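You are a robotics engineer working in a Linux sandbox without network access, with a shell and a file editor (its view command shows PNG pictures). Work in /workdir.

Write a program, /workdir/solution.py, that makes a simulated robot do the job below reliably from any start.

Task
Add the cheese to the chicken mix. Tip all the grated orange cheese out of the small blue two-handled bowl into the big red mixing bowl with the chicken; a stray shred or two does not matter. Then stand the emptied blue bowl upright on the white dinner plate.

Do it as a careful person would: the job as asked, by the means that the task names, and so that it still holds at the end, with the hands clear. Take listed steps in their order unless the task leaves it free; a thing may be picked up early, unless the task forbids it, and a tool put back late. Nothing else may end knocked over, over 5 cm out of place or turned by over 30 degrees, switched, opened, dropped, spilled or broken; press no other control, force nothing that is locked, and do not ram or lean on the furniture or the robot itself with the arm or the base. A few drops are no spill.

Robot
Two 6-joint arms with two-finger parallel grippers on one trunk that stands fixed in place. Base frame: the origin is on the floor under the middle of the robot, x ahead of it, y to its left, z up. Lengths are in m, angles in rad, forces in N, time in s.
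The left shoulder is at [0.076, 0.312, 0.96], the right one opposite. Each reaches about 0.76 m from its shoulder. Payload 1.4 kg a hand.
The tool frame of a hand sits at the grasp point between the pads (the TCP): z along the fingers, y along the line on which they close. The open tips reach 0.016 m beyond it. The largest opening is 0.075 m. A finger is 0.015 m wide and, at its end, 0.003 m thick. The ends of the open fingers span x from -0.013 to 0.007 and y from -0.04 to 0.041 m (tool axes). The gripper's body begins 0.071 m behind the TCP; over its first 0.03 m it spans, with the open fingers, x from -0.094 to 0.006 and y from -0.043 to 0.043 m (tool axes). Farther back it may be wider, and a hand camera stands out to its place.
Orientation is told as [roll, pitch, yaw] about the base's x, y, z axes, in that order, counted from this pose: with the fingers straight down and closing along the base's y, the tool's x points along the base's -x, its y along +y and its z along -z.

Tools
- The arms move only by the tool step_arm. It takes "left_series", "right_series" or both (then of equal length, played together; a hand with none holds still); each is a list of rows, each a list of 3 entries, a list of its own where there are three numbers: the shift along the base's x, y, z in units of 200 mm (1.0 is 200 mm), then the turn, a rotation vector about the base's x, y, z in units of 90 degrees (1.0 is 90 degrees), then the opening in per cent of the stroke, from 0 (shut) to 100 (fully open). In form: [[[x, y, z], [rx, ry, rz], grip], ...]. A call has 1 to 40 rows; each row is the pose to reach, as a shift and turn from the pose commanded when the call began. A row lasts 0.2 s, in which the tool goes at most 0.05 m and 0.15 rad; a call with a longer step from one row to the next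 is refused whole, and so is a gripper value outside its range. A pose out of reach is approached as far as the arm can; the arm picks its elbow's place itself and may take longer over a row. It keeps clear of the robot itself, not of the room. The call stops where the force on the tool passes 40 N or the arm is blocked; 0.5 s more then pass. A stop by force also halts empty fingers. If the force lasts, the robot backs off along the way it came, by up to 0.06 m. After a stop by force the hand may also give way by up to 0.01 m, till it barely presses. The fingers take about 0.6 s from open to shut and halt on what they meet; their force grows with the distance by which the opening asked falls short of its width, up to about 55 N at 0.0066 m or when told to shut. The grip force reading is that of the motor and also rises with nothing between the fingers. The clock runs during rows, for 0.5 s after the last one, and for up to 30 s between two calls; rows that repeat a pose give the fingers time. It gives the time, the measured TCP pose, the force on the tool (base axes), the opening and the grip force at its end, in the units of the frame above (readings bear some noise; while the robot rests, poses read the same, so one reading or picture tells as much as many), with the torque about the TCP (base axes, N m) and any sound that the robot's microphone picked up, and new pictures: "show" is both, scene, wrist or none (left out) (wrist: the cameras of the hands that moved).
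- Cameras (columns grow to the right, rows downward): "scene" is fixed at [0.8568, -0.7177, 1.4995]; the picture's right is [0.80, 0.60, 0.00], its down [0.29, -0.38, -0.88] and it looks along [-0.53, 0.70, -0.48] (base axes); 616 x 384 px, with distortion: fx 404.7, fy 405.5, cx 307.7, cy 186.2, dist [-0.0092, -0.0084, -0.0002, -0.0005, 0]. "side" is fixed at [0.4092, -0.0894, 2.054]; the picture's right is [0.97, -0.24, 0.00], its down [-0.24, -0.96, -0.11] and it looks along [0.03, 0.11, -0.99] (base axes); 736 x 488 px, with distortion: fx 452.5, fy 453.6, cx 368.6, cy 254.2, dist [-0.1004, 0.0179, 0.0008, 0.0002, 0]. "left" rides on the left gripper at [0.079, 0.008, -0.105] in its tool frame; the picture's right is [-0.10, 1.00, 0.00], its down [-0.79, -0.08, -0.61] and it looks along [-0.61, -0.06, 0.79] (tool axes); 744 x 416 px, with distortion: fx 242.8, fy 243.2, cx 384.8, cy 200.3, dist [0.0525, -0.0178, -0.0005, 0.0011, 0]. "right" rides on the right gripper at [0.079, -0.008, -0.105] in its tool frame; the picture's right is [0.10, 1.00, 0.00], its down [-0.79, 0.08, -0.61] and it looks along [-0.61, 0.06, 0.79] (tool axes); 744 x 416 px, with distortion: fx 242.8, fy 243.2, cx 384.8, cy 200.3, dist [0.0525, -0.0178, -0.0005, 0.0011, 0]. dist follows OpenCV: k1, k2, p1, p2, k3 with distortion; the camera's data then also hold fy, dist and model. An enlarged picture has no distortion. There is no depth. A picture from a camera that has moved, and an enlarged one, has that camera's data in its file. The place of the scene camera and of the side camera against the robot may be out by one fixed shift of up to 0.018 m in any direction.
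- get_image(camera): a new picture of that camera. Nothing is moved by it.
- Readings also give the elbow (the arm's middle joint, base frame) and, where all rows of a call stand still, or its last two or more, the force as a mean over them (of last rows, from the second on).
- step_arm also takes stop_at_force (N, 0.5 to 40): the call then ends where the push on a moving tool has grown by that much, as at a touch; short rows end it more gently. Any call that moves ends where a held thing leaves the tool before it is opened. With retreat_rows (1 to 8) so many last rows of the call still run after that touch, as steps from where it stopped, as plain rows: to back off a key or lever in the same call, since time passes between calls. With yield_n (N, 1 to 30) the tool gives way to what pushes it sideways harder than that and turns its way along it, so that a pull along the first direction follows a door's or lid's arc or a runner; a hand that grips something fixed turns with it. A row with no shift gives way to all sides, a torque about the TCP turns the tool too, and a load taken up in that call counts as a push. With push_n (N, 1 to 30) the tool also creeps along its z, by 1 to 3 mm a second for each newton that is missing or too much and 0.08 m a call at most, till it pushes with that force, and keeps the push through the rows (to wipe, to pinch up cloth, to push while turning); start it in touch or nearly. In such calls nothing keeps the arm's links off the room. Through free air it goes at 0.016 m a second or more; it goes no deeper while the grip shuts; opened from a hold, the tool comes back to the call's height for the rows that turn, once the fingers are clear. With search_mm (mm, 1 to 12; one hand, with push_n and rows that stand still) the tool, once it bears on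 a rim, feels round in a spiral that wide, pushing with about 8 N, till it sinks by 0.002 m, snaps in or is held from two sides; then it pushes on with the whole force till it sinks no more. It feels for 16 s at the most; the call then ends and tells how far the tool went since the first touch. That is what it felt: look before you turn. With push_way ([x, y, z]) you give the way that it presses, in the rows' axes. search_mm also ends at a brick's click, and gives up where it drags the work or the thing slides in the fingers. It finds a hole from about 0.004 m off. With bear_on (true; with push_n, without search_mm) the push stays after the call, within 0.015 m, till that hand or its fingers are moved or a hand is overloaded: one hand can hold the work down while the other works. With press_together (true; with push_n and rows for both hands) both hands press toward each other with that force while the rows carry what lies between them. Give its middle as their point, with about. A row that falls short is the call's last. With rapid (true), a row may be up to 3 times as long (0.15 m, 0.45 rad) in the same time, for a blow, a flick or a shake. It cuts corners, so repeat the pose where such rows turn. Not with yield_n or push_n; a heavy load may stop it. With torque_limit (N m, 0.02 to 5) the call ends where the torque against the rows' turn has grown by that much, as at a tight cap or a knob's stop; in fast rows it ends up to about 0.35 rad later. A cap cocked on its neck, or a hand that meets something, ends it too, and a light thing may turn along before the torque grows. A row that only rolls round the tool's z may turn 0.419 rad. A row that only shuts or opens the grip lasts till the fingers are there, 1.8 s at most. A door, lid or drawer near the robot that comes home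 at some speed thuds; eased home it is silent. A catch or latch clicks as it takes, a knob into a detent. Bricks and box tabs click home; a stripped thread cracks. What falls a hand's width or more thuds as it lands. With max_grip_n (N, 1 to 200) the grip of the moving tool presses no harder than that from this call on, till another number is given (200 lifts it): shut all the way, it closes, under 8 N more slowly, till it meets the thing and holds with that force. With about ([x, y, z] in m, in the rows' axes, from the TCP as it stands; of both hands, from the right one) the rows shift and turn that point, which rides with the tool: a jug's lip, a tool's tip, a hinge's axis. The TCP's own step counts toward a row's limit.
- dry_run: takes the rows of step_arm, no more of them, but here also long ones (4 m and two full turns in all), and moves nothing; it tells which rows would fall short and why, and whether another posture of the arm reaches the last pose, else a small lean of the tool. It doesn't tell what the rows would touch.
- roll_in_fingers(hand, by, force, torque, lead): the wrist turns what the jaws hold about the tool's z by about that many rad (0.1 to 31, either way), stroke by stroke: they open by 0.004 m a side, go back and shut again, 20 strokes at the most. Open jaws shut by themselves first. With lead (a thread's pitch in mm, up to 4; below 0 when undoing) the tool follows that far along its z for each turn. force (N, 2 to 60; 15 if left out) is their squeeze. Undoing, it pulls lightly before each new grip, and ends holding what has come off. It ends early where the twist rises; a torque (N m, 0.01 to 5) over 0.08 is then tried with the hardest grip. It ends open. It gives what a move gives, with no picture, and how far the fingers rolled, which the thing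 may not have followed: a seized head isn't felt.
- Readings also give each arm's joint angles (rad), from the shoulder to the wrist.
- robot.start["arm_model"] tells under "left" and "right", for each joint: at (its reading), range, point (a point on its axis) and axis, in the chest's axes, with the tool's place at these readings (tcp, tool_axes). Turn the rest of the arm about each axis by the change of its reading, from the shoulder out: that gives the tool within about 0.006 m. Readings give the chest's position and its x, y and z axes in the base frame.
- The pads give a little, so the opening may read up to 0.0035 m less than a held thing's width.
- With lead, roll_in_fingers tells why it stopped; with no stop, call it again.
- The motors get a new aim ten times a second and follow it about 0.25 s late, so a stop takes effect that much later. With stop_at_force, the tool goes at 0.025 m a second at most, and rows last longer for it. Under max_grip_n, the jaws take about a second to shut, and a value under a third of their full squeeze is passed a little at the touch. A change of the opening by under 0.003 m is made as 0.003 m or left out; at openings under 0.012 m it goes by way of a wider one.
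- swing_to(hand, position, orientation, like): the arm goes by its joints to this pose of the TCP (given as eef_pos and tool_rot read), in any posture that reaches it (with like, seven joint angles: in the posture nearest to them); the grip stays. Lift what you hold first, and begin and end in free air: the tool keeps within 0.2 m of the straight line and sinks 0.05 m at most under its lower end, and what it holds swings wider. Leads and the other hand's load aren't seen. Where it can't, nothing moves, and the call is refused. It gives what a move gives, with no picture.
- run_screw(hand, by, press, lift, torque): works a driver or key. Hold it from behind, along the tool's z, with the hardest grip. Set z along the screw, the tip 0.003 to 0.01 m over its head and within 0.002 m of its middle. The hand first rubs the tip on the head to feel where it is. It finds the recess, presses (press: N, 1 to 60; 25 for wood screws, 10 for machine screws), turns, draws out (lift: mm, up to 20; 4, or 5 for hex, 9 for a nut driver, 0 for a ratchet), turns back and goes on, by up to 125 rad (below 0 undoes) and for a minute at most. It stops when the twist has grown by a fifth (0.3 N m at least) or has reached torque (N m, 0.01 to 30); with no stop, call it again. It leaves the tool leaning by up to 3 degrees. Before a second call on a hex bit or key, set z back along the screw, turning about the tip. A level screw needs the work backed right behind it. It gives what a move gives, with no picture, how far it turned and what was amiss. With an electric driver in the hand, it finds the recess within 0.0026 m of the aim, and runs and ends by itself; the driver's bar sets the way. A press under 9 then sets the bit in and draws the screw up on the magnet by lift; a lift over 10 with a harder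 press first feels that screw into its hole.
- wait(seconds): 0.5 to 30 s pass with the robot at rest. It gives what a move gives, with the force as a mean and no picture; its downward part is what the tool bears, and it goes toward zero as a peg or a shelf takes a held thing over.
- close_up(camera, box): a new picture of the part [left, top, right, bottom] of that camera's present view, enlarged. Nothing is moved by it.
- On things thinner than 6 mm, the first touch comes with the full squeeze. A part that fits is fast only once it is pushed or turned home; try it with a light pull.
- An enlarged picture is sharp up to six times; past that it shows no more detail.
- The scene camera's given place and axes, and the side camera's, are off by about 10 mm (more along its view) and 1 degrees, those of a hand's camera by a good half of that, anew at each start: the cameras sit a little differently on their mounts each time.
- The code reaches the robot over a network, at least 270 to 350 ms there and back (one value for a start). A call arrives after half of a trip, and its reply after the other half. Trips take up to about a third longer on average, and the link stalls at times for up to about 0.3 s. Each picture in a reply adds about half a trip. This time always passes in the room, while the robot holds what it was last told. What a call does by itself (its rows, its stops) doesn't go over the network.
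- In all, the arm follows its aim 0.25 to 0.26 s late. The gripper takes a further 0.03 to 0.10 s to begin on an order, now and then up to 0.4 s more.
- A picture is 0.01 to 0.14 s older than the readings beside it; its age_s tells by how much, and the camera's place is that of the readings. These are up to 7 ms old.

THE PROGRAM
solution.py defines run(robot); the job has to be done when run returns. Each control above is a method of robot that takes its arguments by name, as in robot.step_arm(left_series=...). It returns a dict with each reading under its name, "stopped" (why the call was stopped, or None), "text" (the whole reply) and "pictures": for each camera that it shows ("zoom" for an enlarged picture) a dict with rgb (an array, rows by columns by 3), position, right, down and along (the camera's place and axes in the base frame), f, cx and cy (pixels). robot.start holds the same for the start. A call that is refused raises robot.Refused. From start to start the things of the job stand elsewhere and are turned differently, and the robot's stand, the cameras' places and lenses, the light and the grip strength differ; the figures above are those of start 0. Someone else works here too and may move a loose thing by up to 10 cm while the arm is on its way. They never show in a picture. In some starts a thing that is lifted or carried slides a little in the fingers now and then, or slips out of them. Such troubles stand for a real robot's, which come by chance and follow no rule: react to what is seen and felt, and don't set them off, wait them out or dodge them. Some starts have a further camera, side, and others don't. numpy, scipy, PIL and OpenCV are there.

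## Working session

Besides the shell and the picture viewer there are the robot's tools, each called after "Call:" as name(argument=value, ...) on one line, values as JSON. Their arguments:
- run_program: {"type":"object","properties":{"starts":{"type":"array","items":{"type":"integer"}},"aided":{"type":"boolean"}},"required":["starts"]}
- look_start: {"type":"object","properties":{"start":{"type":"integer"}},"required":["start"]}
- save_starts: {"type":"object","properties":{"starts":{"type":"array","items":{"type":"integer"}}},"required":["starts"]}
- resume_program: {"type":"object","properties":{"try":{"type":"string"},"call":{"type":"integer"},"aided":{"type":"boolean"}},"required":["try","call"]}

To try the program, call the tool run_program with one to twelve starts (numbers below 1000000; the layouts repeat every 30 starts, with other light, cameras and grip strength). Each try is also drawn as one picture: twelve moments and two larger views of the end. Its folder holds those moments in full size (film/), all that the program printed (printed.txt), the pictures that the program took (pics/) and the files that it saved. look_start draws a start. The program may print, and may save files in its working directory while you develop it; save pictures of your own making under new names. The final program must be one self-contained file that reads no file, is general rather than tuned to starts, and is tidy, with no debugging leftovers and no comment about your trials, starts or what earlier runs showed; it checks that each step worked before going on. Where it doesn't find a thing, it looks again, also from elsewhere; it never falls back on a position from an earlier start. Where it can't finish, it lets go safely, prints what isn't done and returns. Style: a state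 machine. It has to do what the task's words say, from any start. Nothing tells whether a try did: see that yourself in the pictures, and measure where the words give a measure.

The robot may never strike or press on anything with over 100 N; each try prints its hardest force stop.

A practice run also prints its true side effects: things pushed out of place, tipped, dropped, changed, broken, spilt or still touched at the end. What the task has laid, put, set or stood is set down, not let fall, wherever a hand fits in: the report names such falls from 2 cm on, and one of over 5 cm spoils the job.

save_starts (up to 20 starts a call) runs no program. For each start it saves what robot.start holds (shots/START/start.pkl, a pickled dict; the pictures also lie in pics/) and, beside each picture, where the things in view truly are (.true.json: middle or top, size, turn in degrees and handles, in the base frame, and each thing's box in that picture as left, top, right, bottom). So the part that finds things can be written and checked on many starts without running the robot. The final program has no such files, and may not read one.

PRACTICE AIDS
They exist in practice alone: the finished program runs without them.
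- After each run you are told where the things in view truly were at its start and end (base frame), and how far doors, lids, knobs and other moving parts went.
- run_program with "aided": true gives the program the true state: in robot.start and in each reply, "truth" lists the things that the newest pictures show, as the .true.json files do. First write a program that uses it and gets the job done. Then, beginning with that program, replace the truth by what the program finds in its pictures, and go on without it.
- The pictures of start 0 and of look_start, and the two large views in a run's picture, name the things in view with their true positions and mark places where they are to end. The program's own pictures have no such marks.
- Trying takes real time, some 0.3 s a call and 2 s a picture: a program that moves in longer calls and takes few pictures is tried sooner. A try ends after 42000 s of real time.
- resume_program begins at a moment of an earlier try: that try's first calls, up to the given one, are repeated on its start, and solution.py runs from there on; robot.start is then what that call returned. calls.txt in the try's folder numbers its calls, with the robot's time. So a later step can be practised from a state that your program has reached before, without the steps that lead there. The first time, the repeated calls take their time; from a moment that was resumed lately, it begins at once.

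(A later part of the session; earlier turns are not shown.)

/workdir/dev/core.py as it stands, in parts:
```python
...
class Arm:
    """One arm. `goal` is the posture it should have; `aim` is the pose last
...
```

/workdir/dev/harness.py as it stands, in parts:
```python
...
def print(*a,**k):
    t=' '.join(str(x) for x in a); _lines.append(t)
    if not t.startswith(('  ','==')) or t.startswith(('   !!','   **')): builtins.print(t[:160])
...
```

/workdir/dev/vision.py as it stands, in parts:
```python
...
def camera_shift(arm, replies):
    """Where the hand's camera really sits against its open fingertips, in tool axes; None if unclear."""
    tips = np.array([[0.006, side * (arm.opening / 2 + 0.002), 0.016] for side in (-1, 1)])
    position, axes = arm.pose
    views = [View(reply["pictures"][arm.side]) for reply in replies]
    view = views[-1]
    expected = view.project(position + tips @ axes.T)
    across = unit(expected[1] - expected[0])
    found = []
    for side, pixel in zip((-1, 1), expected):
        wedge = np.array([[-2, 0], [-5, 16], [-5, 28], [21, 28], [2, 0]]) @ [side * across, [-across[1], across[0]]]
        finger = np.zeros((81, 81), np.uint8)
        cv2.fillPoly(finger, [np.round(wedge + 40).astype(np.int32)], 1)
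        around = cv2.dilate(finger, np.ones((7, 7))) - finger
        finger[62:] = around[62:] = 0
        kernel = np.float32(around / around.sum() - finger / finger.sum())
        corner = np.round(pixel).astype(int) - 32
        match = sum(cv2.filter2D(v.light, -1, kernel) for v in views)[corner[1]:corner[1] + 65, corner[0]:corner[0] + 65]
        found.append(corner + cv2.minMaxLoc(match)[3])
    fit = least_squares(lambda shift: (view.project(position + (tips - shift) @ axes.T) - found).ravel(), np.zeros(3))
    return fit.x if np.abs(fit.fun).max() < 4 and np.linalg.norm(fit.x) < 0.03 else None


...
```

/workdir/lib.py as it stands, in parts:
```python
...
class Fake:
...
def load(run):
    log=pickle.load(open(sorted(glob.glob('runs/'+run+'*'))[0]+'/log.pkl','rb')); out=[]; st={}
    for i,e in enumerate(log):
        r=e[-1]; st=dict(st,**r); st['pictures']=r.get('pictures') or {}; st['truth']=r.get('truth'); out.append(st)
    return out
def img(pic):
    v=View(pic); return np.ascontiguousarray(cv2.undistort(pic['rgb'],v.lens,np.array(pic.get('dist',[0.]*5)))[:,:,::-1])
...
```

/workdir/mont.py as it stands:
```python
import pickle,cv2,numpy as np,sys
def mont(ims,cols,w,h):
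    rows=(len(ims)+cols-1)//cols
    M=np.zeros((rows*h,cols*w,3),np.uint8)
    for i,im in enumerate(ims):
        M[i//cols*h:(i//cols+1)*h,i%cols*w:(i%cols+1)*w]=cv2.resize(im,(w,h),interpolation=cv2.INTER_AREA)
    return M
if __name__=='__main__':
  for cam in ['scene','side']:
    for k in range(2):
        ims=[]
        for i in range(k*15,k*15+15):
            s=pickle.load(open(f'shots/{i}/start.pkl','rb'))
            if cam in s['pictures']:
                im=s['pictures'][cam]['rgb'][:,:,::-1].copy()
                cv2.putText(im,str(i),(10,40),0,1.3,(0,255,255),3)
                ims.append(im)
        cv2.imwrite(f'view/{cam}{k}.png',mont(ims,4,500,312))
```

```bash
cd /workdir; ls runs | tail -14; cat gap2.py; cat lib.py; cat runs/019_start6/detail.txt | cut -c1-190
```

```text
018_start29
018_start8
019_start1
019_start10
019_start11
019_start13
019_start16
019_start19
019_start2
019_start21
019_start3
019_start6
019_start7
019_start9
from lib import *
import sys
rows_=[]
for d in sorted(glob.glob('runs/01[789]*'))+sorted(glob.glob('runs/02*')):
  if len(sys.argv)>1 and not any(d.startswith('runs/'+a) for a in sys.argv[1:]): continue
  log=pickle.load(open(d+'/log.pkl','rb')); side='right'
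  A=Arm(Fake(log[0][2]),side); aim=A.pose; t=0
  for i,(n,kw,r) in enumerate(log):
    if n=='swing_to' and kw['hand']==side:
        aim=(np.array(kw['position']),Rotation.from_euler('xyz',kw['orientation']).as_matrix()@FINGERS_DOWN)
    if n=='step_arm' and side+'_series' in kw:
        rows=kw[side+'_series']; f=lambda row:(aim[0]+np.array(row[0])*0.2,rot(np.array(row[1])*np.pi/2)@aim[1])
        prev=f(rows[-2]) if len(rows)>1 else aim
        aim=f(rows[-1]); A.reply=r; p,R=A.pose; g=np.linalg.norm(p-aim[0]); blocked='blocked' in (r['stopped'] or '')
        if g>0.05 or blocked: rows_.append((blocked,g,'%s %3d n%2d dt %.1f gap %s %.0f mm %.2f rad last step %.0f mm %.2f dq %s F %s'%(d[5:],i,len(rows),r['time_s']-t,np.round((p-aim[0])*1000),1000*g,np.linalg.norm(rotvec(R@aim[1].T)),1000*np.linalg.norm(aim[0]-prev[0]),np.linalg.norm(rotvec(aim[1]@prev[1].T)),np.round(A.joints-A.solve(*aim),2),np.round(r[side+'_force']))))
        if r['stopped'] or any('out of reach' in k for k in r): aim=(p,R)
    t=r.get('time_s',t)
for b,g,s in sorted(rows_): 
    if b or g>0.058: print('B' if b else ' ',s)
exec(open('/workdir/dev/core.py').read()); exec(open('/workdir/dev/vision.py').read())
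import pickle,glob,time,json
from mont import mont
np.set_printoptions(precision=4,suppress=True,linewidth=170)
class Fake:
    def __init__(s,r): s.start=r
def load(run):
    log=pickle.load(open(sorted(glob.glob('runs/'+run+'*'))[0]+'/log.pkl','rb')); out=[]; st={}
    for i,e in enumerate(log):
        r=e[-1]; st=dict(st,**r); st['pictures']=r.get('pictures') or {}; st['truth']=r.get('truth'); out.append(st)
    return out
def img(pic):
    v=View(pic); return np.ascontiguousarray(cv2.undistort(pic['rgb'],v.lens,np.array(pic.get('dist',[0.]*5)))[:,:,::-1])
def draw(im,v,b,col=(0,255,0)):
    P=v.project(b.points()); cv2.polylines(im,[np.round(cv2.convexHull(np.float32(P))*16).astype(np.int32)],True,col,1,cv2.LINE_AA,4)
    cv2.polylines(im,[np.round(v.project(b.ring(b.shape.mouth or b.shape.rings[0][0]))*16).astype(np.int32)],True,col,1,cv2.LINE_AA,4)
def shifts(L):
    out={}
    for s in ('left','right'):
        rs=[r for r in L if s in r['pictures'] and r[s+'_opening']>0.074][:2]
        out[s]=camera_shift(Arm(Fake(rs[-1]),s),rs)
        if out[s] is None: out[s]=np.zeros(3); print('no shift',s)
    return out
def view(r,cam,sh):
    if cam in sh: return View(r['pictures'][cam],Arm(Fake(r),cam).pose[1]@sh[cam])
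    return View(r['pictures'][cam])
def shot(i):
    s=pickle.load(open(f'/workdir/shots/{i}/start.pkl','rb')); th={}
    for f in glob.glob(f'/workdir/shots/{i}/pics/*.true.json'):
        for t in json.load(open(f))['things']: th[t['name']]=t
    return s,th
== 0 prepare t 0
   3 camera_shift [  4   4 -10]
   6 camera_shift [-4 -5  8]
== 6 find t 13
   7 sighting white at [597 396 946] ax [-1. -3.] sup 0.95 err [ 6  6 11]
   7 locate white at [592 388 935] ax [-1. -3.] sup 0.95 err [ 2 -3  1]
   8 sighting red at [ 685    6 1022] ax [-1.  2.] sup 0.91 err [ 16 -16   0]
   8 locate red at [ 683    8 1022] ax [-1.  2.] sup 0.91 err [ 14 -13   0]
   9 sighting blue at [ 568 -271  977] ax [-2.  2.] sup 0.83 err [ 26 -11  -5]
   9 locate blue at [ 566 -265  982] ax [-2.  2.] sup 0.83 err [23 -5  0]
== 9 pick t 18
   9 easiest_grip (array([ 4., 45.]), 'az 4', 'handles 0', 8.0)
   11 sighting blue at [ 556 -261  980] ax [-2.  1.] sup 0.80 err [13 -1 -2]
   11 easiest_grip (array([ 5., 45.]), 'az 5', 'handles 0', 8.0)
   16 sight_bowl r blue at [ 548 -259  985] ax [-1.  1.] sup 0.79 err [5 1 3] miss [0 0 0]
   18 sight_bowl r blue at [ 549 -256  985] ax [-1.  1.] sup 0.74 err [6 5 3] miss [ 1 -1 -1]
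   22 inspect_hold r c [-3 54 27] depth 27 lean 45 side 1 open 8.1 W -0.8/0.0 err [5 4 5] tilt 1
   !! 23 step_arm stopped in row 9 (right hand): the held thing left the tool; the commanded pose is now the measured one []
pick: stopped in row 9 (right hand): the held thing left the tool; the commanded pose is now the measured one
== 24 recover t 46
   24 let_go r W -0.0 miss [0 0 0]
== 27 find t 54
   28 sighting red at [ 686    3 1023] ax [-1.  1.] sup 0.92 err [ 17 -18   1]
   28 locate red at [ 683    6 1022] ax [-1.  1.] sup 0.92 err [ 14 -16   0]
   29 sighting blue at [ 581 -275  977] ax [-1.  2.] sup 0.84 err [ 26 -14  -5]
   29 locate blue at [ 580 -270  982] ax [-1.  2.] sup 0.84 err [26 -8  0]
== 29 pick t 56
   29 easiest_grip (array([ 3., 45.]), 'az 3', 'handles 0', 177.0)
   31 sighting blue at [ 565 -264  982] ax [-3.  2.] sup 0.78 err [12 -2  0]
   31 easiest_grip (array([ 4., 45.]), 'az 4', 'handles 175', 177.0)
   35 sight_bowl r blue at [ 560 -261  985] ax [-1.  1.] sup 0.79 err [6 2 3] miss [ 0 -1  0]
   40 sight_bowl r blue at [ 561 -258  986] ax [-1.  1.] sup 0.75 err [7 5 4] miss [ 0  0 -4]
   44 inspect_hold r c [ 1 55 16] depth 16 lean 48 side 1 open 7.8 W -0.7/0.0 err [5 2 4] tilt 1
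   !! 46 step_arm stopped in row 10 (right hand): the held thing left the tool; the commanded pose is now the measured one []
pick: stopped in row 10 (right hand): the held thing left the tool; the commanded pose is now the measured one
== 47 recover t 90
   47 let_go r W 0.0 miss [0 0 0]
== 50 find t 97
   51 sighting red at [ 686    3 1023] ax [-1.  2.] sup 0.92 err [ 16 -19   1]
   51 locate red at [ 683    5 1022] ax [-1.  2.] sup 0.92 err [ 14 -16   0]
   52 sighting blue at [ 559 -345  981] ax [-1.  1.] sup 0.86 err [ 21 -16  -1]
   52 locate blue at [ 557 -342  982] ax [-1.  1.] sup 0.86 err [ 19 -12   0]
== 52 pick t 99
   52 easiest_grip (array([-5., 45.]), 'az -5', 'handles 0', 170.0)
   54 sighting blue at [ 548 -337  983] ax [-2.  2.] sup 0.76 err [10 -8  1]
   54 easiest_grip (array([-4., 45.]), 'az -4', 'handles 0', 170.0)
   58 sight_bowl r blue at [ 544 -330  985] ax [-1.  1.] sup 0.77 err [5 0 3] miss [1 0 1]
   62 sight_bowl r blue at [ 544 -330  985] ax [-1.  1.] sup 0.77 err [ 5 -1  3] miss [1 0 1]
   67 sight_bowl r blue at [ 544 -327  985] ax [-1.  1.] sup 0.76 err [6 2 3] miss [1 0 1]
   71 inspect_hold r c [ 0 56 19] depth 19 lean 47 side 1 open 8.4 W -0.4/0.0 err [5 1 3] tilt 0
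== 73 carry_on t 136
   74 inspect_hold r c [ 1 56 18] depth 18 lean 45 side 3 open 7.8 W 5.6/6.0 err [8 0 5] tilt 4
== 74 pour t 137
   75 sighting red at [ 672   16 1013] ax [ 0. -3.] sup 0.81 err [ 2 -1 -9]
   75 mixing_bowl_moved (np.False_, 'red at [ 678    8 1022] ax [0. 0.] sup 0.00 err [  8 -12   0]')
   77 inspect_hold r c [ 4 57 17] depth 17 lean 39 side 4 open 6.9 W 6.5/6.0 err [6 6 8] tilt 4
   78 sighting red at [ 675   15 1011] ax [-0. -2.] sup 0.79 err [  5  -3 -11]
   78 mixing_bowl_moved (np.False_, 'red at [ 676    9 1022] ax [0. 0.] sup 0.00 err [  6 -11   0]')
   78 steepest_tilt 138 short [np.float64(0.06), np.float64(0.005), np.float64(0.0)]
   79 tilt_of 139
   79 tilt_of 139
   79 steepest_tilt 138 short [np.float64(0.06), np.float64(0.005), np.float64(0.0)]
   !! 80 step_arm stopped in row 40 (right hand): the arm was blocked; the commanded pose is now the measured one []
pour: stopped in row 40 (right hand): the arm was blocked; the commanded pose is now the measured one
== 81 recover t 165
== 81 carry_on t 165
   82 inspect_hold r c [ 5 57 10] depth 10 lean 39 side 3 open 6.0 W 4.0/4.2 err [-1  5 16] tilt 51
== 82 set_back t 166
   ** moved 83 mixing bowl [670  20 966] [ 621 -139  966]
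   84 inspect_hold r c [ 7 57  8] depth 8 lean 39 side 3 open 6.0 W 4.4/4.2 err [8 2 2] tilt 3
   89 let_go r W -1.2 miss [ 7  0 13]
== 92 find t 191
   93 sighting red at [ 630 -153 1026] ax [-0.  1.] sup 0.85 err [ 10 -15   4]
   93 locate red at [ 628 -151 1022] ax [-0.  1.] sup 0.85 err [  8 -13   0]
   94 sighting blue at [ 576 -347  981] ax [0. 1.] sup 0.80 err [ 21 -14  -1]
   94 locate blue at [ 576 -345  982] ax [0. 1.] sup 0.80 err [ 21 -13   0]
== 94 pick t 194
   94 easiest_grip (array([-5., 45.]), 'az -5', 'handles 0', 155.0)
   96 sighting blue at [ 563 -341  984] ax [-2.  2.] sup 0.74 err [10 -9  2]
   96 easiest_grip (array([-4., 45.]), 'az -4', 'handles 155', 155.0)
   100 sight_bowl r blue at [ 560 -333  985] ax [-1.  1.] sup 0.79 err [ 5 -1  3] miss [0 0 1]
   105 sight_bowl r blue at [ 560 -333  986] ax [-1.  1.] sup 0.78 err [ 5 -1  4] miss [0 0 3]
   108 sight_bowl r blue at [ 560 -329  985] ax [-1.  2.] sup 0.77 err [6 3 3] miss [0 0 0]
   112 inspect_hold r c [-5 55 27] depth 27 lean 45 side 0 open 8.7 W -0.6/0.0 err [5 3 4] tilt 1
== 114 carry_on t 230
   115 inspect_hold r c [-3 56 26] depth 26 lean 45 side 2 open 8.1 W 4.3/4.3 err [7 2 6] tilt 2
== 115 pour t 231
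   116 sighting red at [ 617 -139 1008] ax [-0. -3.] sup 0.88 err [ -4   3 -14]
   116 mixing_bowl_moved (np.False_, 'red at [ 622 -148 1022] ax [0. 0.] sup 0.00 err [ 1 -9  0]')
   118 inspect_hold r c [-4 54 28] depth 28 lean 43 side 1 open 7.8 W 3.2/4.3 err [5 2 9] tilt 1
   119 sighting red at [ 617 -139 1008] ax [-0. -3.] sup 0.87 err [ -4   4 -14]
   119 mixing_bowl_moved (np.False_, 'red at [ 619 -146 1022] ax [0. 0.] sup 0.00 err [-2 -7  0]')
   119 steepest_tilt 136 short [np.float64(0.0), np.float64(0.0), np.float64(0.0)]
   120 tilt_of 136
   120 tilt_of 136
   120 steepest_tilt 136 short [np.float64(0.0), np.float64(0.0), np.float64(0.0)]
== 122 inspect t 259
   123 inspect_hold r c [ 3 57 12] depth 12 lean 31 side 1 open 4.2 W 3.9/4.2 err [6 2 9] tilt 19
   127 cheese_in 0.0
== 128 carry_on t 273
   129 inspect_hold r c [ 4 56 10] depth 10 lean 31 side 2 open 3.9 W 5.1/4.2 err [-5  2  8] tilt 76
== 129 hand_over t 274
   131 inspect_hold r c [ 5 59  9] depth 9 lean 32 side 2 open 3.9 W 3.5/4.2 err [-1 11  5] tilt 24
   134 sight_bowl l blue at [ 274  -23 1124] ax [-24.   2.] sup 0.69 err [  4 -16   8] miss [-2 -1 -6]
   137 sight_bowl l blue at [ 272  -13 1126] ax [-25.   2.] sup 0.68 err [ 2 -6 10] miss [-1  0  2]
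   140 sight_bowl l blue at [ 272  -14 1127] ax [-25.   1.] sup 0.66 err [ 3 -7 11] miss [ 0  0 -1]
   144 inspect_hold l c [-8 52 30] depth 30 lean 49 side 1 open 9.6 W -0.5/0.0 err [ 0 -6 11] tilt 23
== 144 withdraw t 308
   144 aim_at white at [592 388 935] ax [-1. -3.] sup 0.95 err [ 2 -3  1] stand [592 385 991] [0.99 0.16 0.02]
   148 let_go r W -0.1 miss [ 2 -2  0]
== 151 carry_on t 325
   152 inspect_hold l c [-6 50 29] depth 29 lean 47 side 1 open 9.3 W 3.4/4.2 err [-1 -8 12] tilt 21
== 152 seek_plate t 326
   154 inspect_hold l c [-7 53 30] depth 30 lean 47 side 3 open 9.3 W 3.5/4.2 err [2 7 9] tilt 3
   154 sighting white at [592 403 940] ax [-0. -3.] sup 0.93 err [ 1 13  5]
   154 aim_at white at [591 396 935] ax [-0. -3.] sup 0.93 err [0 5 1] stand [591 393 991] [0.98 0.18 0.01]
== 154 place t 336
   156 inspect_hold l c [-7 53 29] depth 29 lean 48 side 3 open 9.3 W 3.4/4.2 err [2 4 8] tilt 1
   156 aim_at white at [594 396 943] ax [-2. -3.] sup 0.92 err [4 6 9] stand [593 393 999] [0.98 0.18 0.04]
   160 let_go l W -1.5 miss [ 1 -1  8]
== 162 check t 356
   164 sighting blue at [615 398 992] ax [-1. -3.] sup 0.79 err [19  8  4]
   164 locate blue at [613 390 982] ax [-1. -3.] sup 0.79 err [16  1 -6]
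   164 sighting white at [597 398 946] ax [-1. -3.] sup 0.93 err [ 6  8 12]
```

```bash
cd /workdir; cat t10.py; cat an11.py; cat runs/019_start13/detail.txt | cut -c1-170 | head -90
```

```text
from lib import *
exec(open('dev/task.py').read())
rng=np.random.default_rng(0); bad=Counter(); n=0
for i in range(30):
    s,th=shot(i); A=Arm(Fake(s),'right'); Lf=Arm(Fake(s),'left'); Lf.load=4.2
    g=lambda k:np.array(th[k]['centre'][:2]) if k in th else None
    b,m,p=g('cheese bowl'),g('mixing bowl'),g('dinner plate')
    M=Body(MIXING_BOWL,np.append(m,1.022),UP); o=[]
    for dx in (0,0.08):
      for lean in (25,35,48):
        take_hold(Lf,pinch(rad(lean),0.02)); P=Body(PLATE,np.append(p+[dx,0],0.935),UP); c,F=stand_on(Lf,P,M)
        o.append('%2.0f/%3.0f%s'%(1000*np.linalg.norm((c-P.centre)[:2]),np.degrees(np.arctan2(F[1,0],F[0,0])),' ' if ease(Lf,[Lf.held.pose(c,F)],M) else '!'))
    for d in ([0,0],[0.1,0],[-0.07,-0.07]):
        try: o.append(str(np.degrees(easiest_grip(A,np.append(b+d,0.982),M,rad(th['cheese bowl']['yaw']+90))).round()))
        except Upset: o.append('None')
    print(i,p[0],b[0],*o)
from lib import *
exec(open('dev/task.py').read())
s,_=shot(0); A=Arm(Fake(s),'right')
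def rs(q,w): 
    (p,R),(p2,R2)=A.place(q),A.place(q-w*A.sag(q)); return np.linalg.norm(rotvec(R@R2.T)),np.linalg.norm(p-p2),w*A.sag(q)[3]
def margins(q): 
    both=np.array([q,q-A.load*A.sag(q)]); return np.round(np.minimum((both-JOINT_LOW).min(0),(JOINT_HIGH-both).min(0)),2)
take_hold(A,pinch(rad(42),0.026)); A.load=4.2
for m in ([0.52,-0.115],[0.57,0.02],[0.67,0.02]):
    M=Body(MIXING_BOWL,np.append(m,1.022),UP); print(m); last=None
    for t in (0,10,20,35,50,65,80,95,110,120,130,138):
        q,sh=pour_posture(A,M,t); p,R=A.place(q)
        print('  ',t,'short %.3f'%sh,'empty %.2f %.3f %.2f'%rs(q,4.2),'full %.2f'%rs(q,6.3)[0],np.round(q,2),margins(q),'camz %.3f'%(p+R@[0.079,0,-0.105])[2],'' if last is None else 'step %.2f'%np.linalg.norm(rotvec(R@last.T))); last=R
    az=azimuth_of(A,M.centre)
    for t in (130,140,150):
        o=[]
        for hd in range(40,181,10):
            for bh in range(-60,61,10):
                F,lip=tilted(az+rad(hd),bh,t); c=np.append((M.centre-THROW*F[:,2])[:2],1.09)-WALL_RADIUS*lip; p,R=A.held.pose(c,F); q=A.solve(p,R)
                low=min((p+R@[0.079,0,-0.105])[2]-0.021,q is None or 9)
                if A.slack(q)>0.0 and q[2]>0.6: o.append((round(rs(q,4.2)[0],3),hd,bh,round(A.slack(q),2),round(low,3),round(A.chain(q)[2][4][2],3)))
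        print('  tilt',t,len(o),[tuple(map(float,x)) for x in sorted(o)[:4]],[tuple(map(float,x)) for x in sorted(o,key=lambda x:-x[3])[:2]])
== 0 prepare t 0
   3 camera_shift [-6  3 -2]
   6 camera_shift [-4  0 -1]
== 6 find t 13
   7 sighting white at [477 211 901] ax [ 5. -2.] sup 0.84 err [-44  -9 -34]
   7 locate white at [501 200 935] ax [ 5. -2.] sup 0.84 err [-20 -19   1]
   8 sighting red at [ 559  -73 1000] ax [ 4. -1.] sup 0.85 err [-15   7 -22]
   8 locate red at [ 571  -73 1022] ax [ 4. -1.] sup 0.85 err [-3  7  0]
   9 sighting None
   10 sighting blue at [ 722 -692  997] ax [ 2. -3.] sup 0.63 err [ 257 -251   16]
   10 locate blue at [ 722 -690  982] ax [ 2. -3.] sup 0.63 err [ 257 -249    0]
== 10 pick t 20
pick: the blue bowl is out of reach
== 10 recover t 20
== 10 find t 20
   11 sighting red at [ 559  -74 1000] ax [ 4. -1.] sup 0.86 err [-15   7 -22]
   11 locate red at [ 571  -74 1022] ax [ 4. -1.] sup 0.86 err [-4  7  0]
   12 sighting None
   13 sighting blue at [ 725 -694 1004] ax [ 7. -7.] sup 0.82 err [ 257 -250   22]
   13 locate blue at [ 733 -689  982] ax [ 7. -7.] sup 0.82 err [ 265 -245    1]
== 13 pick t 25
pick: the blue bowl is out of reach
== 13 recover t 25
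== 13 find t 25
   14 sighting red at [ 559  -74 1000] ax [ 4. -1.] sup 0.87 err [-15   7 -22]
   14 locate red at [ 571  -74 1022] ax [ 4. -1.] sup 0.87 err [-4  7  0]
   15 sighting None
   16 sighting blue at [ 715 -677 1007] ax [ 7. -7.] sup 0.80 err [ 247 -233   25]
   16 locate blue at [ 722 -672  982] ax [ 7. -7.] sup 0.80 err [ 253 -228    1]
== 16 pick t 30
pick: the blue bowl is out of reach
== 16 recover t 30
== 16 find t 30
   17 sighting red at [ 559  -74 1000] ax [ 5. -1.] sup 0.87 err [-15   7 -22]
   17 locate red at [ 571  -74 1022] ax [ 5. -1.] sup 0.87 err [-3  7  0]
   18 sighting blue at [ 460 -433  956] ax [ 4. -1.] sup 0.86 err [ -6   6 -26]
   18 locate blue at [ 475 -438  982] ax [ 4. -1.] sup 0.86 err [9 2 0]
== 18 pick t 33
   18 easiest_grip (array([-13.,  45.]), 'az -18', 'handles 10', 5.0)
   20 sighting blue at [ 470 -429  965] ax [ 2. -1.] sup 0.81 err [  5  11 -17]
   20 easiest_grip (array([-12.,  45.]), 'az -17', 'handles 10', 5.0)
   24 sight_bowl r blue at [ 470 -430  972] ax [ 3. -2.] sup 0.79 err [  4  10 -10] miss [0 1 1]
   29 sight_bowl r blue at [ 471 -433  974] ax [ 4. -2.] sup 0.78 err [ 5  7 -8] miss [ 0  0 -2]
   33 inspect_hold r c [-4 53 27] depth 27 lean 46 side 1 open 8.0 W -0.6/0.0 err [ 6  4 -5] tilt 0
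   !! 34 step_arm stopped in row 9 (right hand): the held thing left the tool; the commanded pose is now the measured one []
pick: stopped in row 9 (right hand): the held thing left the tool; the commanded pose is now the measured one
== 35 recover t 64
   35 let_go r W 0.3 miss [-1  0 -1]
== 38 find t 71
   39 sighting red at [ 559  -73 1000] ax [ 4. -1.] sup 0.85 err [-15   7 -22]
   39 locate red at [ 571  -73 1022] ax [ 4. -1.] sup 0.85 err [-4  7  0]
   40 sighting blue at [ 461 -436  957] ax [ 4. -1.] sup 0.86 err [ -7   8 -25]
   40 locate blue at [ 476 -441  982] ax [ 4. -1.] sup 0.86 err [7 3 0]
== 40 pick t 74
   40 easiest_grip (array([-14.,  45.]), 'az -19', 'handles 10', 5.0)
   42 sighting blue at [ 474 -432  964] ax [ 2. -1.] sup 0.82 err [  6  11 -18]
   42 easiest_grip (array([-13.,  45.]), 'az -18', 'handles 10', 5.0)
   46 sight_bowl r blue at [ 471 -434  972] ax [ 3. -2.] sup 0.80 err [  3  10 -10] miss [0 0 1]
   48 sight_bowl r blue at [ 474 -435  974] ax [ 4. -2.] sup 0.77 err [ 5  9 -8] miss [-1  1  1]
   52 inspect_hold r c [-4 53 30] depth 30 lean 45 side -0 open 8.2 W -0.1/0.0 err [ 6  7 -5] tilt 0
   !! 54 step_arm stopped in row 6 (right hand): the held thing left the tool; the commanded pose is now the measured one []
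pick: stopped in row 6 (right hand): the held thing left the tool; the commanded pose is now the measured one
== 55 recover t 102
   55 let_go r W -0.0 miss [0 0 0]
== 58 find t 110
   59 sighting red at [ 559  -74 1000] ax [ 4. -0.] sup 0.88 err [-15   7 -21]
   59 locate red at [ 570  -73 1022] ax [ 4. -0.] sup 0.88 err [-4  7  0]
   60 sighting blue at [ 461 -457  953] ax [3. 0.] sup 0.81 err [ -1   4 -29]
   60 locate blue at [ 476 -461  982] ax [3. 0.] sup 0.81 err [14  0  0]
== 60 pick t 112
   60 easiest_grip (array([-16.,  45.]), 'az -21', 'handles 5', 3.0)
   62 sighting blue at [ 468 -451  964] ax [ 2. -1.] sup 0.82 err [  6  11 -18]
   62 easiest_grip (array([-20.,  45.]), 'az -20', 'handles 5', 3.0)
   66 sight_bowl r blue at [ 466 -453  972] ax [ 3. -2.] sup 0.79 err [  4  10 -10] miss [-1  1  1]
   68 sight_bowl r blue at [ 468 -453  974] ax [ 4. -2.] sup 0.77 err [ 6  9 -8] miss [-1  0  1]
   72 inspect_hold r c [-5 53 30] depth 30 lean 45 side -0 open 9.0 W -0.5/0.0 err [ 6  6 -5] tilt 0
== 74 carry_on t 141
   75 inspect_hold r c [-2 54 28] depth 28 lean 43 side 0 open 7.4 W 6.5/6.5 err [ 7  6 -5] tilt 2
== 75 pour t 142
   76 sighting red at [ 504 -101  967] ax [ 6. -5.] sup 0.86 err [-72 -16 -55]
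   76 mixing_bowl_moved (np.True_, 'red at [ 521 -114 1022] ax [ 6. -5.] sup 0.86 err [-55 -30   1]')
   78 inspect_hold r c [-1 55 27] depth 27 lean 40 side 0 open 6.6 W 6.3/6.5 err [ 7  1 -7] tilt 7
   79 sighting red at [ 504 -101  966] ax [ 6. -5.] sup 0.87 err [-72 -17 -55]
   79 mixing_bowl_moved (np.False_, 'red at [ 521 -115 1022] ax [0. 0.] sup 0.00 err [-49 -35   0]')
   79 steepest_tilt 126 short [np.float64(0.0), np.float64(0.0), np.float64(0.0)]
   80 tilt_of 126
   80 tilt_of 126
   80 steepest_tilt 128 short [np.float64(0.0), np.float64(0.0), np.float64(0.0)]
== 82 inspect t 172
   83 inspect_hold r c [ 0 56 27] depth 27 lean 37 side 0 open 6.1 W 4.4/4.2 err [ 7 -1 -8] tilt 15
```

```bash
cd /workdir; python gap2.py | tail -50; python an11.py
```

```text
  018_start8  30 n36 dt 8.4 gap [ 26.  10. -53.] 59 mm 0.19 rad last step 7 mm 0.06 dq [ 0.    0.04  0.02  0.1  -0.01  0.04] F [10.  3. -4.]
  017_start0  30 n27 dt 6.2 gap [ 24.  14. -52.] 59 mm 0.19 rad last step 0 mm 0.00 dq [-0.    0.05  0.02  0.1  -0.01  0.03] F [ 4.  2. -4.]
  018_start22  33 n40 dt 8.9 gap [  9.   1. -59.] 59 mm 0.17 rad last step 5 mm 0.10 dq [-0.    0.02  0.05  0.1  -0.01 -0.01] F [-8. -3. -7.]
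  019_start21  33 n40 dt 9.1 gap [  9.   3. -59.] 60 mm 0.17 rad last step 5 mm 0.10 dq [-0.    0.02  0.04  0.11 -0.   -0.01] F [-18.  -6. -11.]
  019_start6  82 n 1 dt 1.1 gap [  1.   1. -60.] 60 mm 0.17 rad last step 0 mm 0.00 dq [-0.    0.03  0.03  0.1  -0.   -0.01] F [ 0.  0. -3.]
  019_start10  23 n 9 dt 3.1 gap [-22.   8. -57.] 61 mm 0.19 rad last step 0 mm 0.00 dq [ 0.    0.04  0.05  0.09  0.01 -0.02] F [ -4.   0. -10.]
  019_start7  40 n 1 dt 1.0 gap [  5.   2. -61.] 61 mm 0.17 rad last step 0 mm 0.00 dq [-0.    0.03  0.03  0.1   0.   -0.  ] F [-8. -3. -7.]
  017_start4  82 n27 dt 6.3 gap [ 25.  14. -58.] 65 mm 0.20 rad last step 0 mm 0.00 dq [ 0.    0.05  0.02  0.1  -0.02  0.04] F [ 5.  2. -6.]
  017_start4  32 n27 dt 6.2 gap [ 26.  16. -59.] 66 mm 0.20 rad last step 0 mm 0.00 dq [ 0.    0.06  0.01  0.1  -0.02  0.03] F [ 6.  2. -5.]
  017_start0 103 n10 dt 1.1 gap [ 30.  -6. -62.] 69 mm 0.00 rad last step 0 mm 0.00 dq [-0.1  -0.19  0.55 -0.35 -0.07 -0.07] F [-2. -3. -6.]
  017_start0 106 n10 dt 1.0 gap [ 31.  -6. -62.] 69 mm 0.00 rad last step 0 mm 0.00 dq [-0.1  -0.19  0.55 -0.36 -0.07 -0.07] F [-2. -3. -9.]
  017_start0 109 n10 dt 1.0 gap [ 31.  -6. -62.] 69 mm 0.00 rad last step 0 mm 0.00 dq [-0.1  -0.19  0.56 -0.36 -0.07 -0.07] F [-1. -4. -5.]
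  017_start0 115 n10 dt 1.0 gap [ 31.  -7. -62.] 69 mm 0.00 rad last step 0 mm 0.00 dq [-0.1  -0.21  0.59 -0.37 -0.07 -0.07] F [-1. -3. -7.]
  017_start0 112 n10 dt 1.1 gap [ 31.  -7. -62.] 69 mm 0.00 rad last step 0 mm 0.00 dq [-0.1  -0.2   0.58 -0.37 -0.07 -0.07] F [-2. -4. -9.]
  019_start7  46 n40 dt 8.9 gap [ 17.   5. -72.] 74 mm 0.18 rad last step 10 mm 0.10 dq [-0.    0.06  0.03  0.09 -0.   -0.01] F [14.  6. -1.]
  018_start8  31 n40 dt 8.8 gap [ 17.   4. -78.] 80 mm 0.19 rad last step 10 mm 0.10 dq [-0.    0.05  0.04  0.09  0.   -0.01] F [ 9.  2. -4.]
B 019_start11  34 n36 dt 9.0 gap [ 32.  18. -74.] 83 mm 0.33 rad last step 7 mm 0.05 dq [ 0.    0.04  0.03  0.22 -0.    0.07] F [-0.  0. -2.]
B 019_start3  70 n36 dt 9.0 gap [ 39.  24. -84.] 96 mm 0.34 rad last step 7 mm 0.05 dq [0.   0.04 0.03 0.24 0.01 0.07] F [ 0. -0. -1.]
B 019_start3  55 n36 dt 8.8 gap [ 36.  21. -90.] 99 mm 0.36 rad last step 7 mm 0.05 dq [ 0.    0.04  0.04  0.25 -0.    0.07] F [ 1.  1. -2.]
B 017_start4  47 n27 dt 6.8 gap [ 43.  25. -88.] 101 mm 0.33 rad last step 0 mm 0.00 dq [ 0.    0.07  0.02  0.2  -0.02  0.06] F [ 1.  0. -1.]
B 019_start7  38 n40 dt 9.5 gap [  21.    6. -128.] 130 mm 0.33 rad last step 10 mm 0.10 dq [-0.    0.1   0.03  0.21 -0.   -0.01] F [ 2.  0. -1.]
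B 019_start6  80 n40 dt 9.4 gap [  12.    4. -131.] 131 mm 0.35 rad last step 10 mm 0.10 dq [-0.    0.07  0.08  0.19  0.   -0.02] F [ 1.  1. -0.]
[0.52, -0.115]
   0 short 0.030 empty 0.10 0.026 0.06 full 0.15 [0.21 0.56 0.62 1.25 1.75 0.2 ] [2.76 1.47 0.24 0.27 1.33 1.82] camz 1.149 
   10 short 0.005 empty 0.12 0.031 0.07 full 0.18 [0.25 0.58 0.62 1.09 1.85 0.11] [2.74 1.45 0.24 0.43 1.23 1.9 ] camz 1.143 step 0.18
   20 short 0.000 empty 0.13 0.036 0.08 full 0.20 [0.29 0.45 0.9  0.81 1.94 0.  ] [2.7  1.58 0.51 0.71 1.13 2.01] camz 1.137 step 0.18
   35 short 0.000 empty 0.15 0.042 0.09 full 0.22 [ 0.33  0.28  1.27  0.37  2.04 -0.19] [2.66 1.75 0.88 1.15 1.03 1.84] camz 1.128 step 0.26
   50 short 0.000 empty 0.16 0.048 0.10 full 0.24 [ 0.35  0.17  1.6  -0.14  1.96 -0.43] [2.64 1.65 1.22 1.27 1.12 1.6 ] camz 1.112 step 0.30
   65 short 0.000 empty 0.16 0.053 0.11 full 0.24 [ 0.34  0.14  1.85 -0.57  1.77 -0.66] [2.65 1.62 1.17 0.83 1.31 1.37] camz 1.100 step 0.32
   80 short 0.000 empty 0.16 0.053 0.11 full 0.24 [ 0.36  0.12  1.98 -0.78  1.64 -1.  ] [2.63 1.6  1.04 0.62 1.44 1.02] camz 1.118 step 0.37
   95 short 0.000 empty 0.17 0.055 0.11 full 0.25 [ 0.34  0.09  2.04 -0.81  1.33 -1.37] [2.65 1.57 0.98 0.59 1.27 0.64] camz 1.160 step 0.47
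   110 short 0.000 empty 0.18 0.053 0.11 full 0.27 [ 0.31  0.08  2.15 -0.95  1.07 -1.67] [2.68 1.56 0.87 0.45 1.01 0.34] camz 1.186 step 0.40
   120 short 0.000 empty 0.18 0.048 0.10 full 0.26 [ 0.27  0.12  2.22 -1.2   0.9  -1.72] [2.72 1.6  0.8  0.21 0.84 0.28] camz 1.192 step 0.22
   130 short 0.000 empty 0.17 0.044 0.10 full 0.25 [ 0.27  0.17  2.29 -1.43  0.88 -1.82] [ 2.72  1.66  0.73 -0.02  0.82  0.18] camz 1.193 step 0.19
   138 short 0.000 empty 0.16 0.040 0.09 full 0.24 [ 0.27  0.25  2.33 -1.64  0.85 -1.88] [ 2.72  1.73  0.69 -0.22  0.79  0.12] camz 1.189 step 0.15
  tilt 130 4 [(0.155, 160.0, -40.0, 0.02, 1.206, 1.119), (0.169, 80.0, -10.0, 0.0, 1.172, 1.104), (0.17, 90.0, -10.0, 0.01, 1.172, 1.104), (0.173, 110.0, -20.0, 0.05, 1.185, 1.111)] [(0.173, 110.0, -20.0, 0.05, 1.185, 1.111), (0.155, 160.0, -40.0, 0.02, 1.206, 1.119)]
  tilt 140 0 [] []
  tilt 150 0 [] []
[0.57, 0.02]
   0 short 0.140 empty 0.10 0.026 0.06 full 0.15 [0.39 0.53 0.66 1.23 1.75 0.2 ] [2.6  1.5  0.29 0.29 1.33 1.82] camz 1.149 
   10 short 0.110 empty 0.12 0.031 0.07 full 0.18 [0.43 0.59 0.6  1.1  1.85 0.11] [2.56 1.44 0.23 0.42 1.23 1.9 ] camz 1.143 step 0.18
   20 short 0.080 empty 0.13 0.037 0.08 full 0.20 [0.47 0.62 0.61 0.92 1.95 0.01] [2.52 1.41 0.23 0.6  1.13 2.01] camz 1.137 step 0.18
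   35 short 0.030 empty 0.15 0.045 0.09 full 0.22 [ 0.52  0.69  0.63  0.58  2.05 -0.19] [2.47 1.34 0.25 0.94 1.02 1.84] camz 1.128 step 0.26
   50 short 0.000 empty 0.16 0.055 0.10 full 0.24 [ 0.53  0.64  0.94  0.06  1.97 -0.43] [2.46 1.39 0.55 1.46 1.11 1.6 ] camz 1.112 step 0.30
   65 short 0.000 empty 0.17 0.059 0.11 full 0.25 [ 0.53  0.55  1.29 -0.42  1.78 -0.66] [2.46 1.48 0.9  0.98 1.3  1.37] camz 1.100 step 0.32
   80 short 0.000 empty 0.17 0.060 0.11 full 0.25 [ 0.54  0.52  1.45 -0.65  1.65 -1.  ] [2.45 1.51 1.06 0.75 1.43 1.02] camz 1.118 step 0.37
   95 short 0.000 empty 0.17 0.062 0.11 full 0.26 [ 0.53  0.48  1.53 -0.69  1.34 -1.38] [2.46 1.55 1.14 0.71 1.28 0.63] camz 1.160 step 0.47
   110 short 0.000 empty 0.18 0.060 0.11 full 0.27 [ 0.51  0.46  1.66 -0.83  1.09 -1.67] [2.48 1.57 1.27 0.57 1.03 0.33] camz 1.186 step 0.40
   120 short 0.000 empty 0.18 0.055 0.10 full 0.27 [ 0.47  0.48  1.73 -1.06  0.92 -1.74] [2.52 1.55 1.29 0.35 0.86 0.26] camz 1.192 step 0.22
   130 short 0.000 empty 0.18 0.052 0.10 full 0.27 [ 0.48  0.52  1.8  -1.27  0.9  -1.84] [2.51 1.51 1.22 0.14 0.84 0.16] camz 1.193 step 0.19
   138 short 0.000 empty 0.17 0.048 0.09 full 0.25 [ 0.47  0.57  1.83 -1.45  0.87 -1.9 ] [ 2.52  1.46  1.19 -0.03  0.81  0.1 ] camz 1.189 step 0.15
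  tilt 130 8 [(0.166, 60.0, 0.0, 0.07, 1.156, 1.095), (0.171, 70.0, 0.0, 0.05, 1.156, 1.095), (0.171, 140.0, -30.0, 0.1, 1.197, 1.116), (0.173, 100.0, -10.0, 0.06, 1.172, 1.104)] [(0.173, 120.0, -20.0, 0.14, 1.185, 1.111), (0.177, 90.0, -10.0, 0.13, 1.172, 1.104)]
  tilt 140 0 [] []
  tilt 150 0 [] []
[0.67, 0.02]
   0 short 0.225 empty 0.10 0.026 0.06 full 0.15 [0.31 0.55 0.64 1.24 1.75 0.2 ] [2.68 1.48 0.26 0.28 1.33 1.82] camz 1.149 
   10 short 0.200 empty 0.12 0.031 0.07 full 0.18 [0.35 0.56 0.65 1.08 1.85 0.11] [2.64 1.47 0.27 0.44 1.23 1.9 ] camz 1.143 step 0.18
   20 short 0.170 empty 0.13 0.037 0.08 full 0.20 [0.39 0.6  0.66 0.9  1.95 0.01] [2.6  1.43 0.28 0.62 1.13 2.01] camz 1.137 step 0.18
   35 short 0.115 empty 0.15 0.045 0.09 full 0.22 [ 0.44  0.71  0.61  0.6   2.05 -0.19] [2.55 1.32 0.22 0.92 1.02 1.84] camz 1.128 step 0.26
   50 short 0.060 empty 0.16 0.056 0.10 full 0.25 [ 0.46  0.83  0.61  0.19  1.97 -0.43] [2.53 1.2  0.23 1.33 1.11 1.6 ] camz 1.112 step 0.30
   65 short 0.020 empty 0.17 0.064 0.11 full 0.26 [ 0.45  0.94  0.63 -0.15  1.79 -0.66] [2.54 1.09 0.25 1.25 1.29 1.37] camz 1.100 step 0.32
   80 short 0.000 empty 0.17 0.067 0.11 full 0.26 [ 0.47  0.97  0.68 -0.33  1.65 -1.  ] [2.52 1.06 0.29 1.07 1.43 1.02] camz 1.118 step 0.37
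   95 short 0.000 empty 0.18 0.069 0.11 full 0.27 [ 0.46  0.89  0.86 -0.42  1.35 -1.38] [2.53 1.14 0.47 0.98 1.29 0.63] camz 1.160 step 0.47
   110 short 0.000 empty 0.19 0.067 0.11 full 0.28 [ 0.44  0.82  1.07 -0.61  1.09 -1.67] [2.55 1.21 0.68 0.8  1.03 0.33] camz 1.186 step 0.40
   120 short 0.000 empty 0.19 0.062 0.10 full 0.28 [ 0.41  0.82  1.17 -0.83  0.93 -1.74] [2.58 1.21 0.79 0.57 0.87 0.26] camz 1.192 step 0.22
   130 short 0.000 empty 0.18 0.059 0.10 full 0.27 [ 0.41  0.83  1.26 -1.04  0.91 -1.85] [2.58 1.2  0.88 0.37 0.85 0.15] camz 1.193 step 0.19
   138 short 0.000 empty 0.18 0.055 0.10 full 0.26 [ 0.41  0.87  1.3  -1.21  0.88 -1.91] [2.58 1.16 0.91 0.21 0.82 0.09] camz 1.189 step 0.15
  tilt 130 20 [(0.159, 100.0, 0.0, 0.11, 1.156, 1.095), (0.16, 80.0, 10.0, 0.03, 1.139, 1.085), (0.162, 40.0, 10.0, 0.11, 1.139, 1.085), (0.162, 50.0, 20.0, 0.01, 1.122, 1.074)] [(0.168, 130.0, -20.0, 0.3, 1.185, 1.111), (0.179, 100.0, -10.0, 0.28, 1.172, 1.104)]
  tilt 140 10 [(0.155, 40.0, 10.0, 0.02, 1.128, 1.057), (0.156, 130.0, -20.0, 0.0, 1.167, 1.079), (0.157, 180.0, -50.0, 0.16, 1.189, 1.087), (0.162, 160.0, -40.0, 0.17, 1.184, 1.086)] [(0.162, 160.0, -40.0, 0.17, 1.184, 1.086), (0.157, 180.0, -50.0, 0.16, 1.189, 1.087)]
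  tilt 150 0 [] []
```

```bash
cd /workdir; cut -c1-170 runs/019_start16/detail.txt | sed -n '/withdraw/,$p'; cat > t15.py <<'E'
from lib import *
ims=[]
for run in ('018_start29','019_start10','019_start2'):
    L=load(run); s='right'
    rs=[r for r in L if s in r['pictures'] and r[s+'_opening']>0.074][:2]
    arm=Arm(Fake(rs[-1]),s)
    src=open('dev/vision.py').read().replace("    return fit.x if np.abs(fit.fun)","    print(np.array(found),expected.round(),fit.x,fit.fun); global FOUND; FOUND=found\n    return fit.x if np.abs(fit.fun)")
    exec(src)
    camera_shift(arm,rs)
    for r in rs:
        im=img(r['pictures'][s])
        for f in FOUND: cv2.circle(im,(int(f[0]),int(f[1])),2,(0,255,0),-1)
        ims.append(cv2.resize(im[130:290,250:520],None,fx=2,fy=2))
cv2.imwrite('view/cs.png',np.vstack([np.hstack(ims[i:i+2]) for i in (0,2,4)]))
E
python t15.py
```

```text
== 55 withdraw t 128
   55 aim_at white at [566 244 935] ax [-5. -4.] sup 0.93 err [-7 -9  1] stand [561 240 991] [ 0.99 -0.11  0.08]
   59 let_go r W -0.3 miss [ 3 -3  1]
== 62 carry_on t 144
   63 inspect_hold l c [-7 54 27] depth 27 lean 47 side 3 open 9.7 W 3.5/4.2 err [ -6 -23  34] tilt 24
== 63 seek_plate t 145
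   65 inspect_hold l c [-5 54 28] depth 28 lean 47 side 3 open 9.7 W 3.4/4.2 err [ 3  4 22] tilt 5
   65 sighting white at [584 258 968] ax [-5. -4.] sup 0.85 err [11  5 33]
   65 aim_at white at [565 249 935] ax [-5. -4.] sup 0.85 err [-8 -4  1] stand [561 245 991] [ 0.99 -0.1   0.07]
== 65 place t 154
   67 inspect_hold l c [-5 54 27] depth 27 lean 47 side 3 open 9.7 W 3.4/4.2 err [ 4 -1 24] tilt 2
== 67 seek_plate t 160
   69 inspect_hold l c [-5 54 28] depth 28 lean 47 side 3 open 9.7 W 3.6/4.2 err [ 3  3 22] tilt 5
   69 sighting white at [583 257 968] ax [-5. -4.] sup 0.89 err [10  4 33]
   69 aim_at white at [565 248 935] ax [-5. -4.] sup 0.89 err [-8 -5  1] stand [561 244 991] [ 0.99 -0.1   0.07]
== 69 place t 165
   71 inspect_hold l c [-5 54 28] depth 28 lean 47 side 3 open 9.7 W 3.4/4.2 err [ 4 -1 24] tilt 2
== 71 seek_plate t 170
   73 inspect_hold l c [-5 54 28] depth 28 lean 47 side 3 open 9.7 W 3.6/4.2 err [ 3  4 22] tilt 5
   73 sighting white at [583 257 967] ax [-5. -4.] sup 0.89 err [10  4 33]
   73 aim_at white at [565 248 935] ax [-5. -4.] sup 0.89 err [-8 -5  1] stand [560 244 991] [ 0.99 -0.1   0.07]
== 73 place t 176
   75 inspect_hold l c [-5 54 27] depth 27 lean 47 side 3 open 9.7 W 3.6/4.2 err [ 4 -1 25] tilt 2
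   80 let_go l W -3.0 miss [ 8 -3 27]
== 82 check t 195
   84 sighting blue at [ 575  236 1015] ax [-5. -4.] sup 0.82 err [28 -2 27]
   84 locate blue at [558 230 982] ax [-5. -4.] sup 0.82 err [11 -9 -6]
   84 sighting white at [589 256 973] ax [-5. -4.] sup 0.93 err [17  3 39]
[[310 166]
 [470 201]] [[316. 168.]
 [451. 179.]] [-0.0086 -0.0025  0.0226] [ -0.8776  10.5521   0.9142 -10.992 ]
[[319 174]
 [477 211]] [[316. 168.]
 [453. 179.]] [-0.0044 -0.0063  0.0237] [ -0.9567  11.7587   0.9948 -12.2273]
[[314 172]
 [475 207]] [[317. 167.]
 [453. 179.]] [-0.0066 -0.0042  0.0251] [ -0.8688  10.6109   0.9057 -11.062 ]
```

View /workdir/view/cs.png

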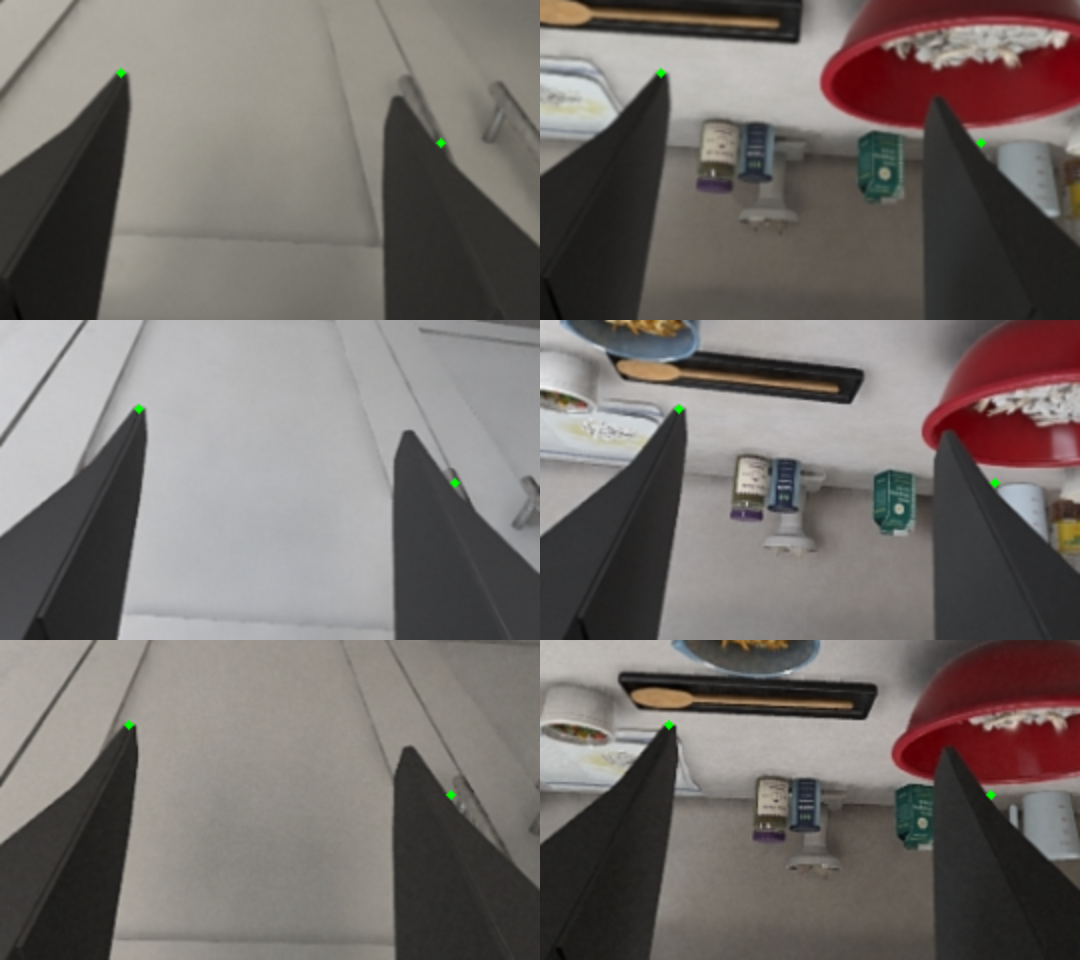

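```bash
cd /workdir; cat > t16.py <<'E'
from lib import *
old=camera_shift
src=open('dev/vision.py').read()
src=src.replace("match = sum(cv2.filter2D(v.light, -1, kernel) for v in views)[","match = cv2.filter2D(light, -1, kernel)[").replace("    view = views[-1]\n","    view, light = views[-1], np.minimum(np.max([each.light for each in views], axis=0), -0.2)\n")
exec(src)
for d in sorted(glob.glob('runs/01[2-9]*')):
    try: L=load(d[5:])
    except Exception as e: continue
    if len(L)<8: continue
    o=[]
    for s in ('right','left'):
        rs=[r for r in L if s in r['pictures'] and r[s+'_opening']>0.074][:2]
        if len(rs)<2: continue
        arm=Arm(Fake(rs[-1]),s)
        for f in (old,camera_shift):
            x=f(arm,rs); o.append('None' if x is None else str(np.round(x*1000).astype(int)))
    print(d[5:],*['%-15s'%x for x in o])
E
python t16.py
```

```text
012_start0 [-4  7  2]      [-4  7  3]      [ 4  0 -2]      [5 0 0]        
014_start0 [-3  6  2]      [-3  7  3]      [ 4  0 -1]      [4 0 0]        
015_start0
016_start0
017_start0 [-3  6  2]      [-3  7  3]      [ 4  0 -2]      [4 0 0]        
017_start4 [0 2 9]         [1 2 9]         [ 6  6 -2]      [5 6 1]        
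018_start1 [ 3 -2  5]      [ 4 -2  4]      [-1  4 -3]      [-1  4  0]     
018_start22 [-1  5  0]      [-1  5  0]      [ 6 -1 -1]      [ 6 -1  0]     
018_start29 None            [-2  3  2]      [6 6 0]         [5 7 1]        
018_start8 [  7  -2 -11]   [ 6 -3 -6]      [ 2 -5 -2]      [ 2 -6 -1]     
019_start1 [ 3 -2  5]      [ 4 -2  4]      [-1  3 -3]      [-1  3  0]     
019_start10 None            [ 3 -1  1]      [ 4 -1 -5]      [ 4 -1 -5]     
019_start11 [8 3 8]         [8 3 9]         [-1  0 -2]      [ 0  0 -2]     
019_start13 [-6  3 -2]      [-6  4 -1]      [-4  0 -1]      [-3  0 -1]     
019_start16 [ 9  0 -5]      [ 9  0 -4]      [ 6 -2 -1]      [ 6 -3  0]     
019_start19 [-1  0 -1]      [-1  0  1]      [-2 -5 -1]      [-2 -6  0]     
019_start2 None            [0 0 5]         [-2 -7  5]      [-2 -7  6]     
019_start21 [ 5 -1 -8]      [ 5 -1 -8]      [-5  1  8]      [-5  1 10]     
019_start3 [-4 -1  3]      [-4 -1  3]      [ 0 -6 -5]      [ 1 -5 -4]     
019_start6 [  4   4 -10]   [  4   4 -10]   [-4 -5  8]      [-3 -5  8]     
019_start7 [-3  8  2]      [-3  8  2]      [-2  2  0]      [-1  2  0]     
019_start9 [-4  3  6]      [-4  4  7]      [-1 -6  4]      [ 0 -6  5]     
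```

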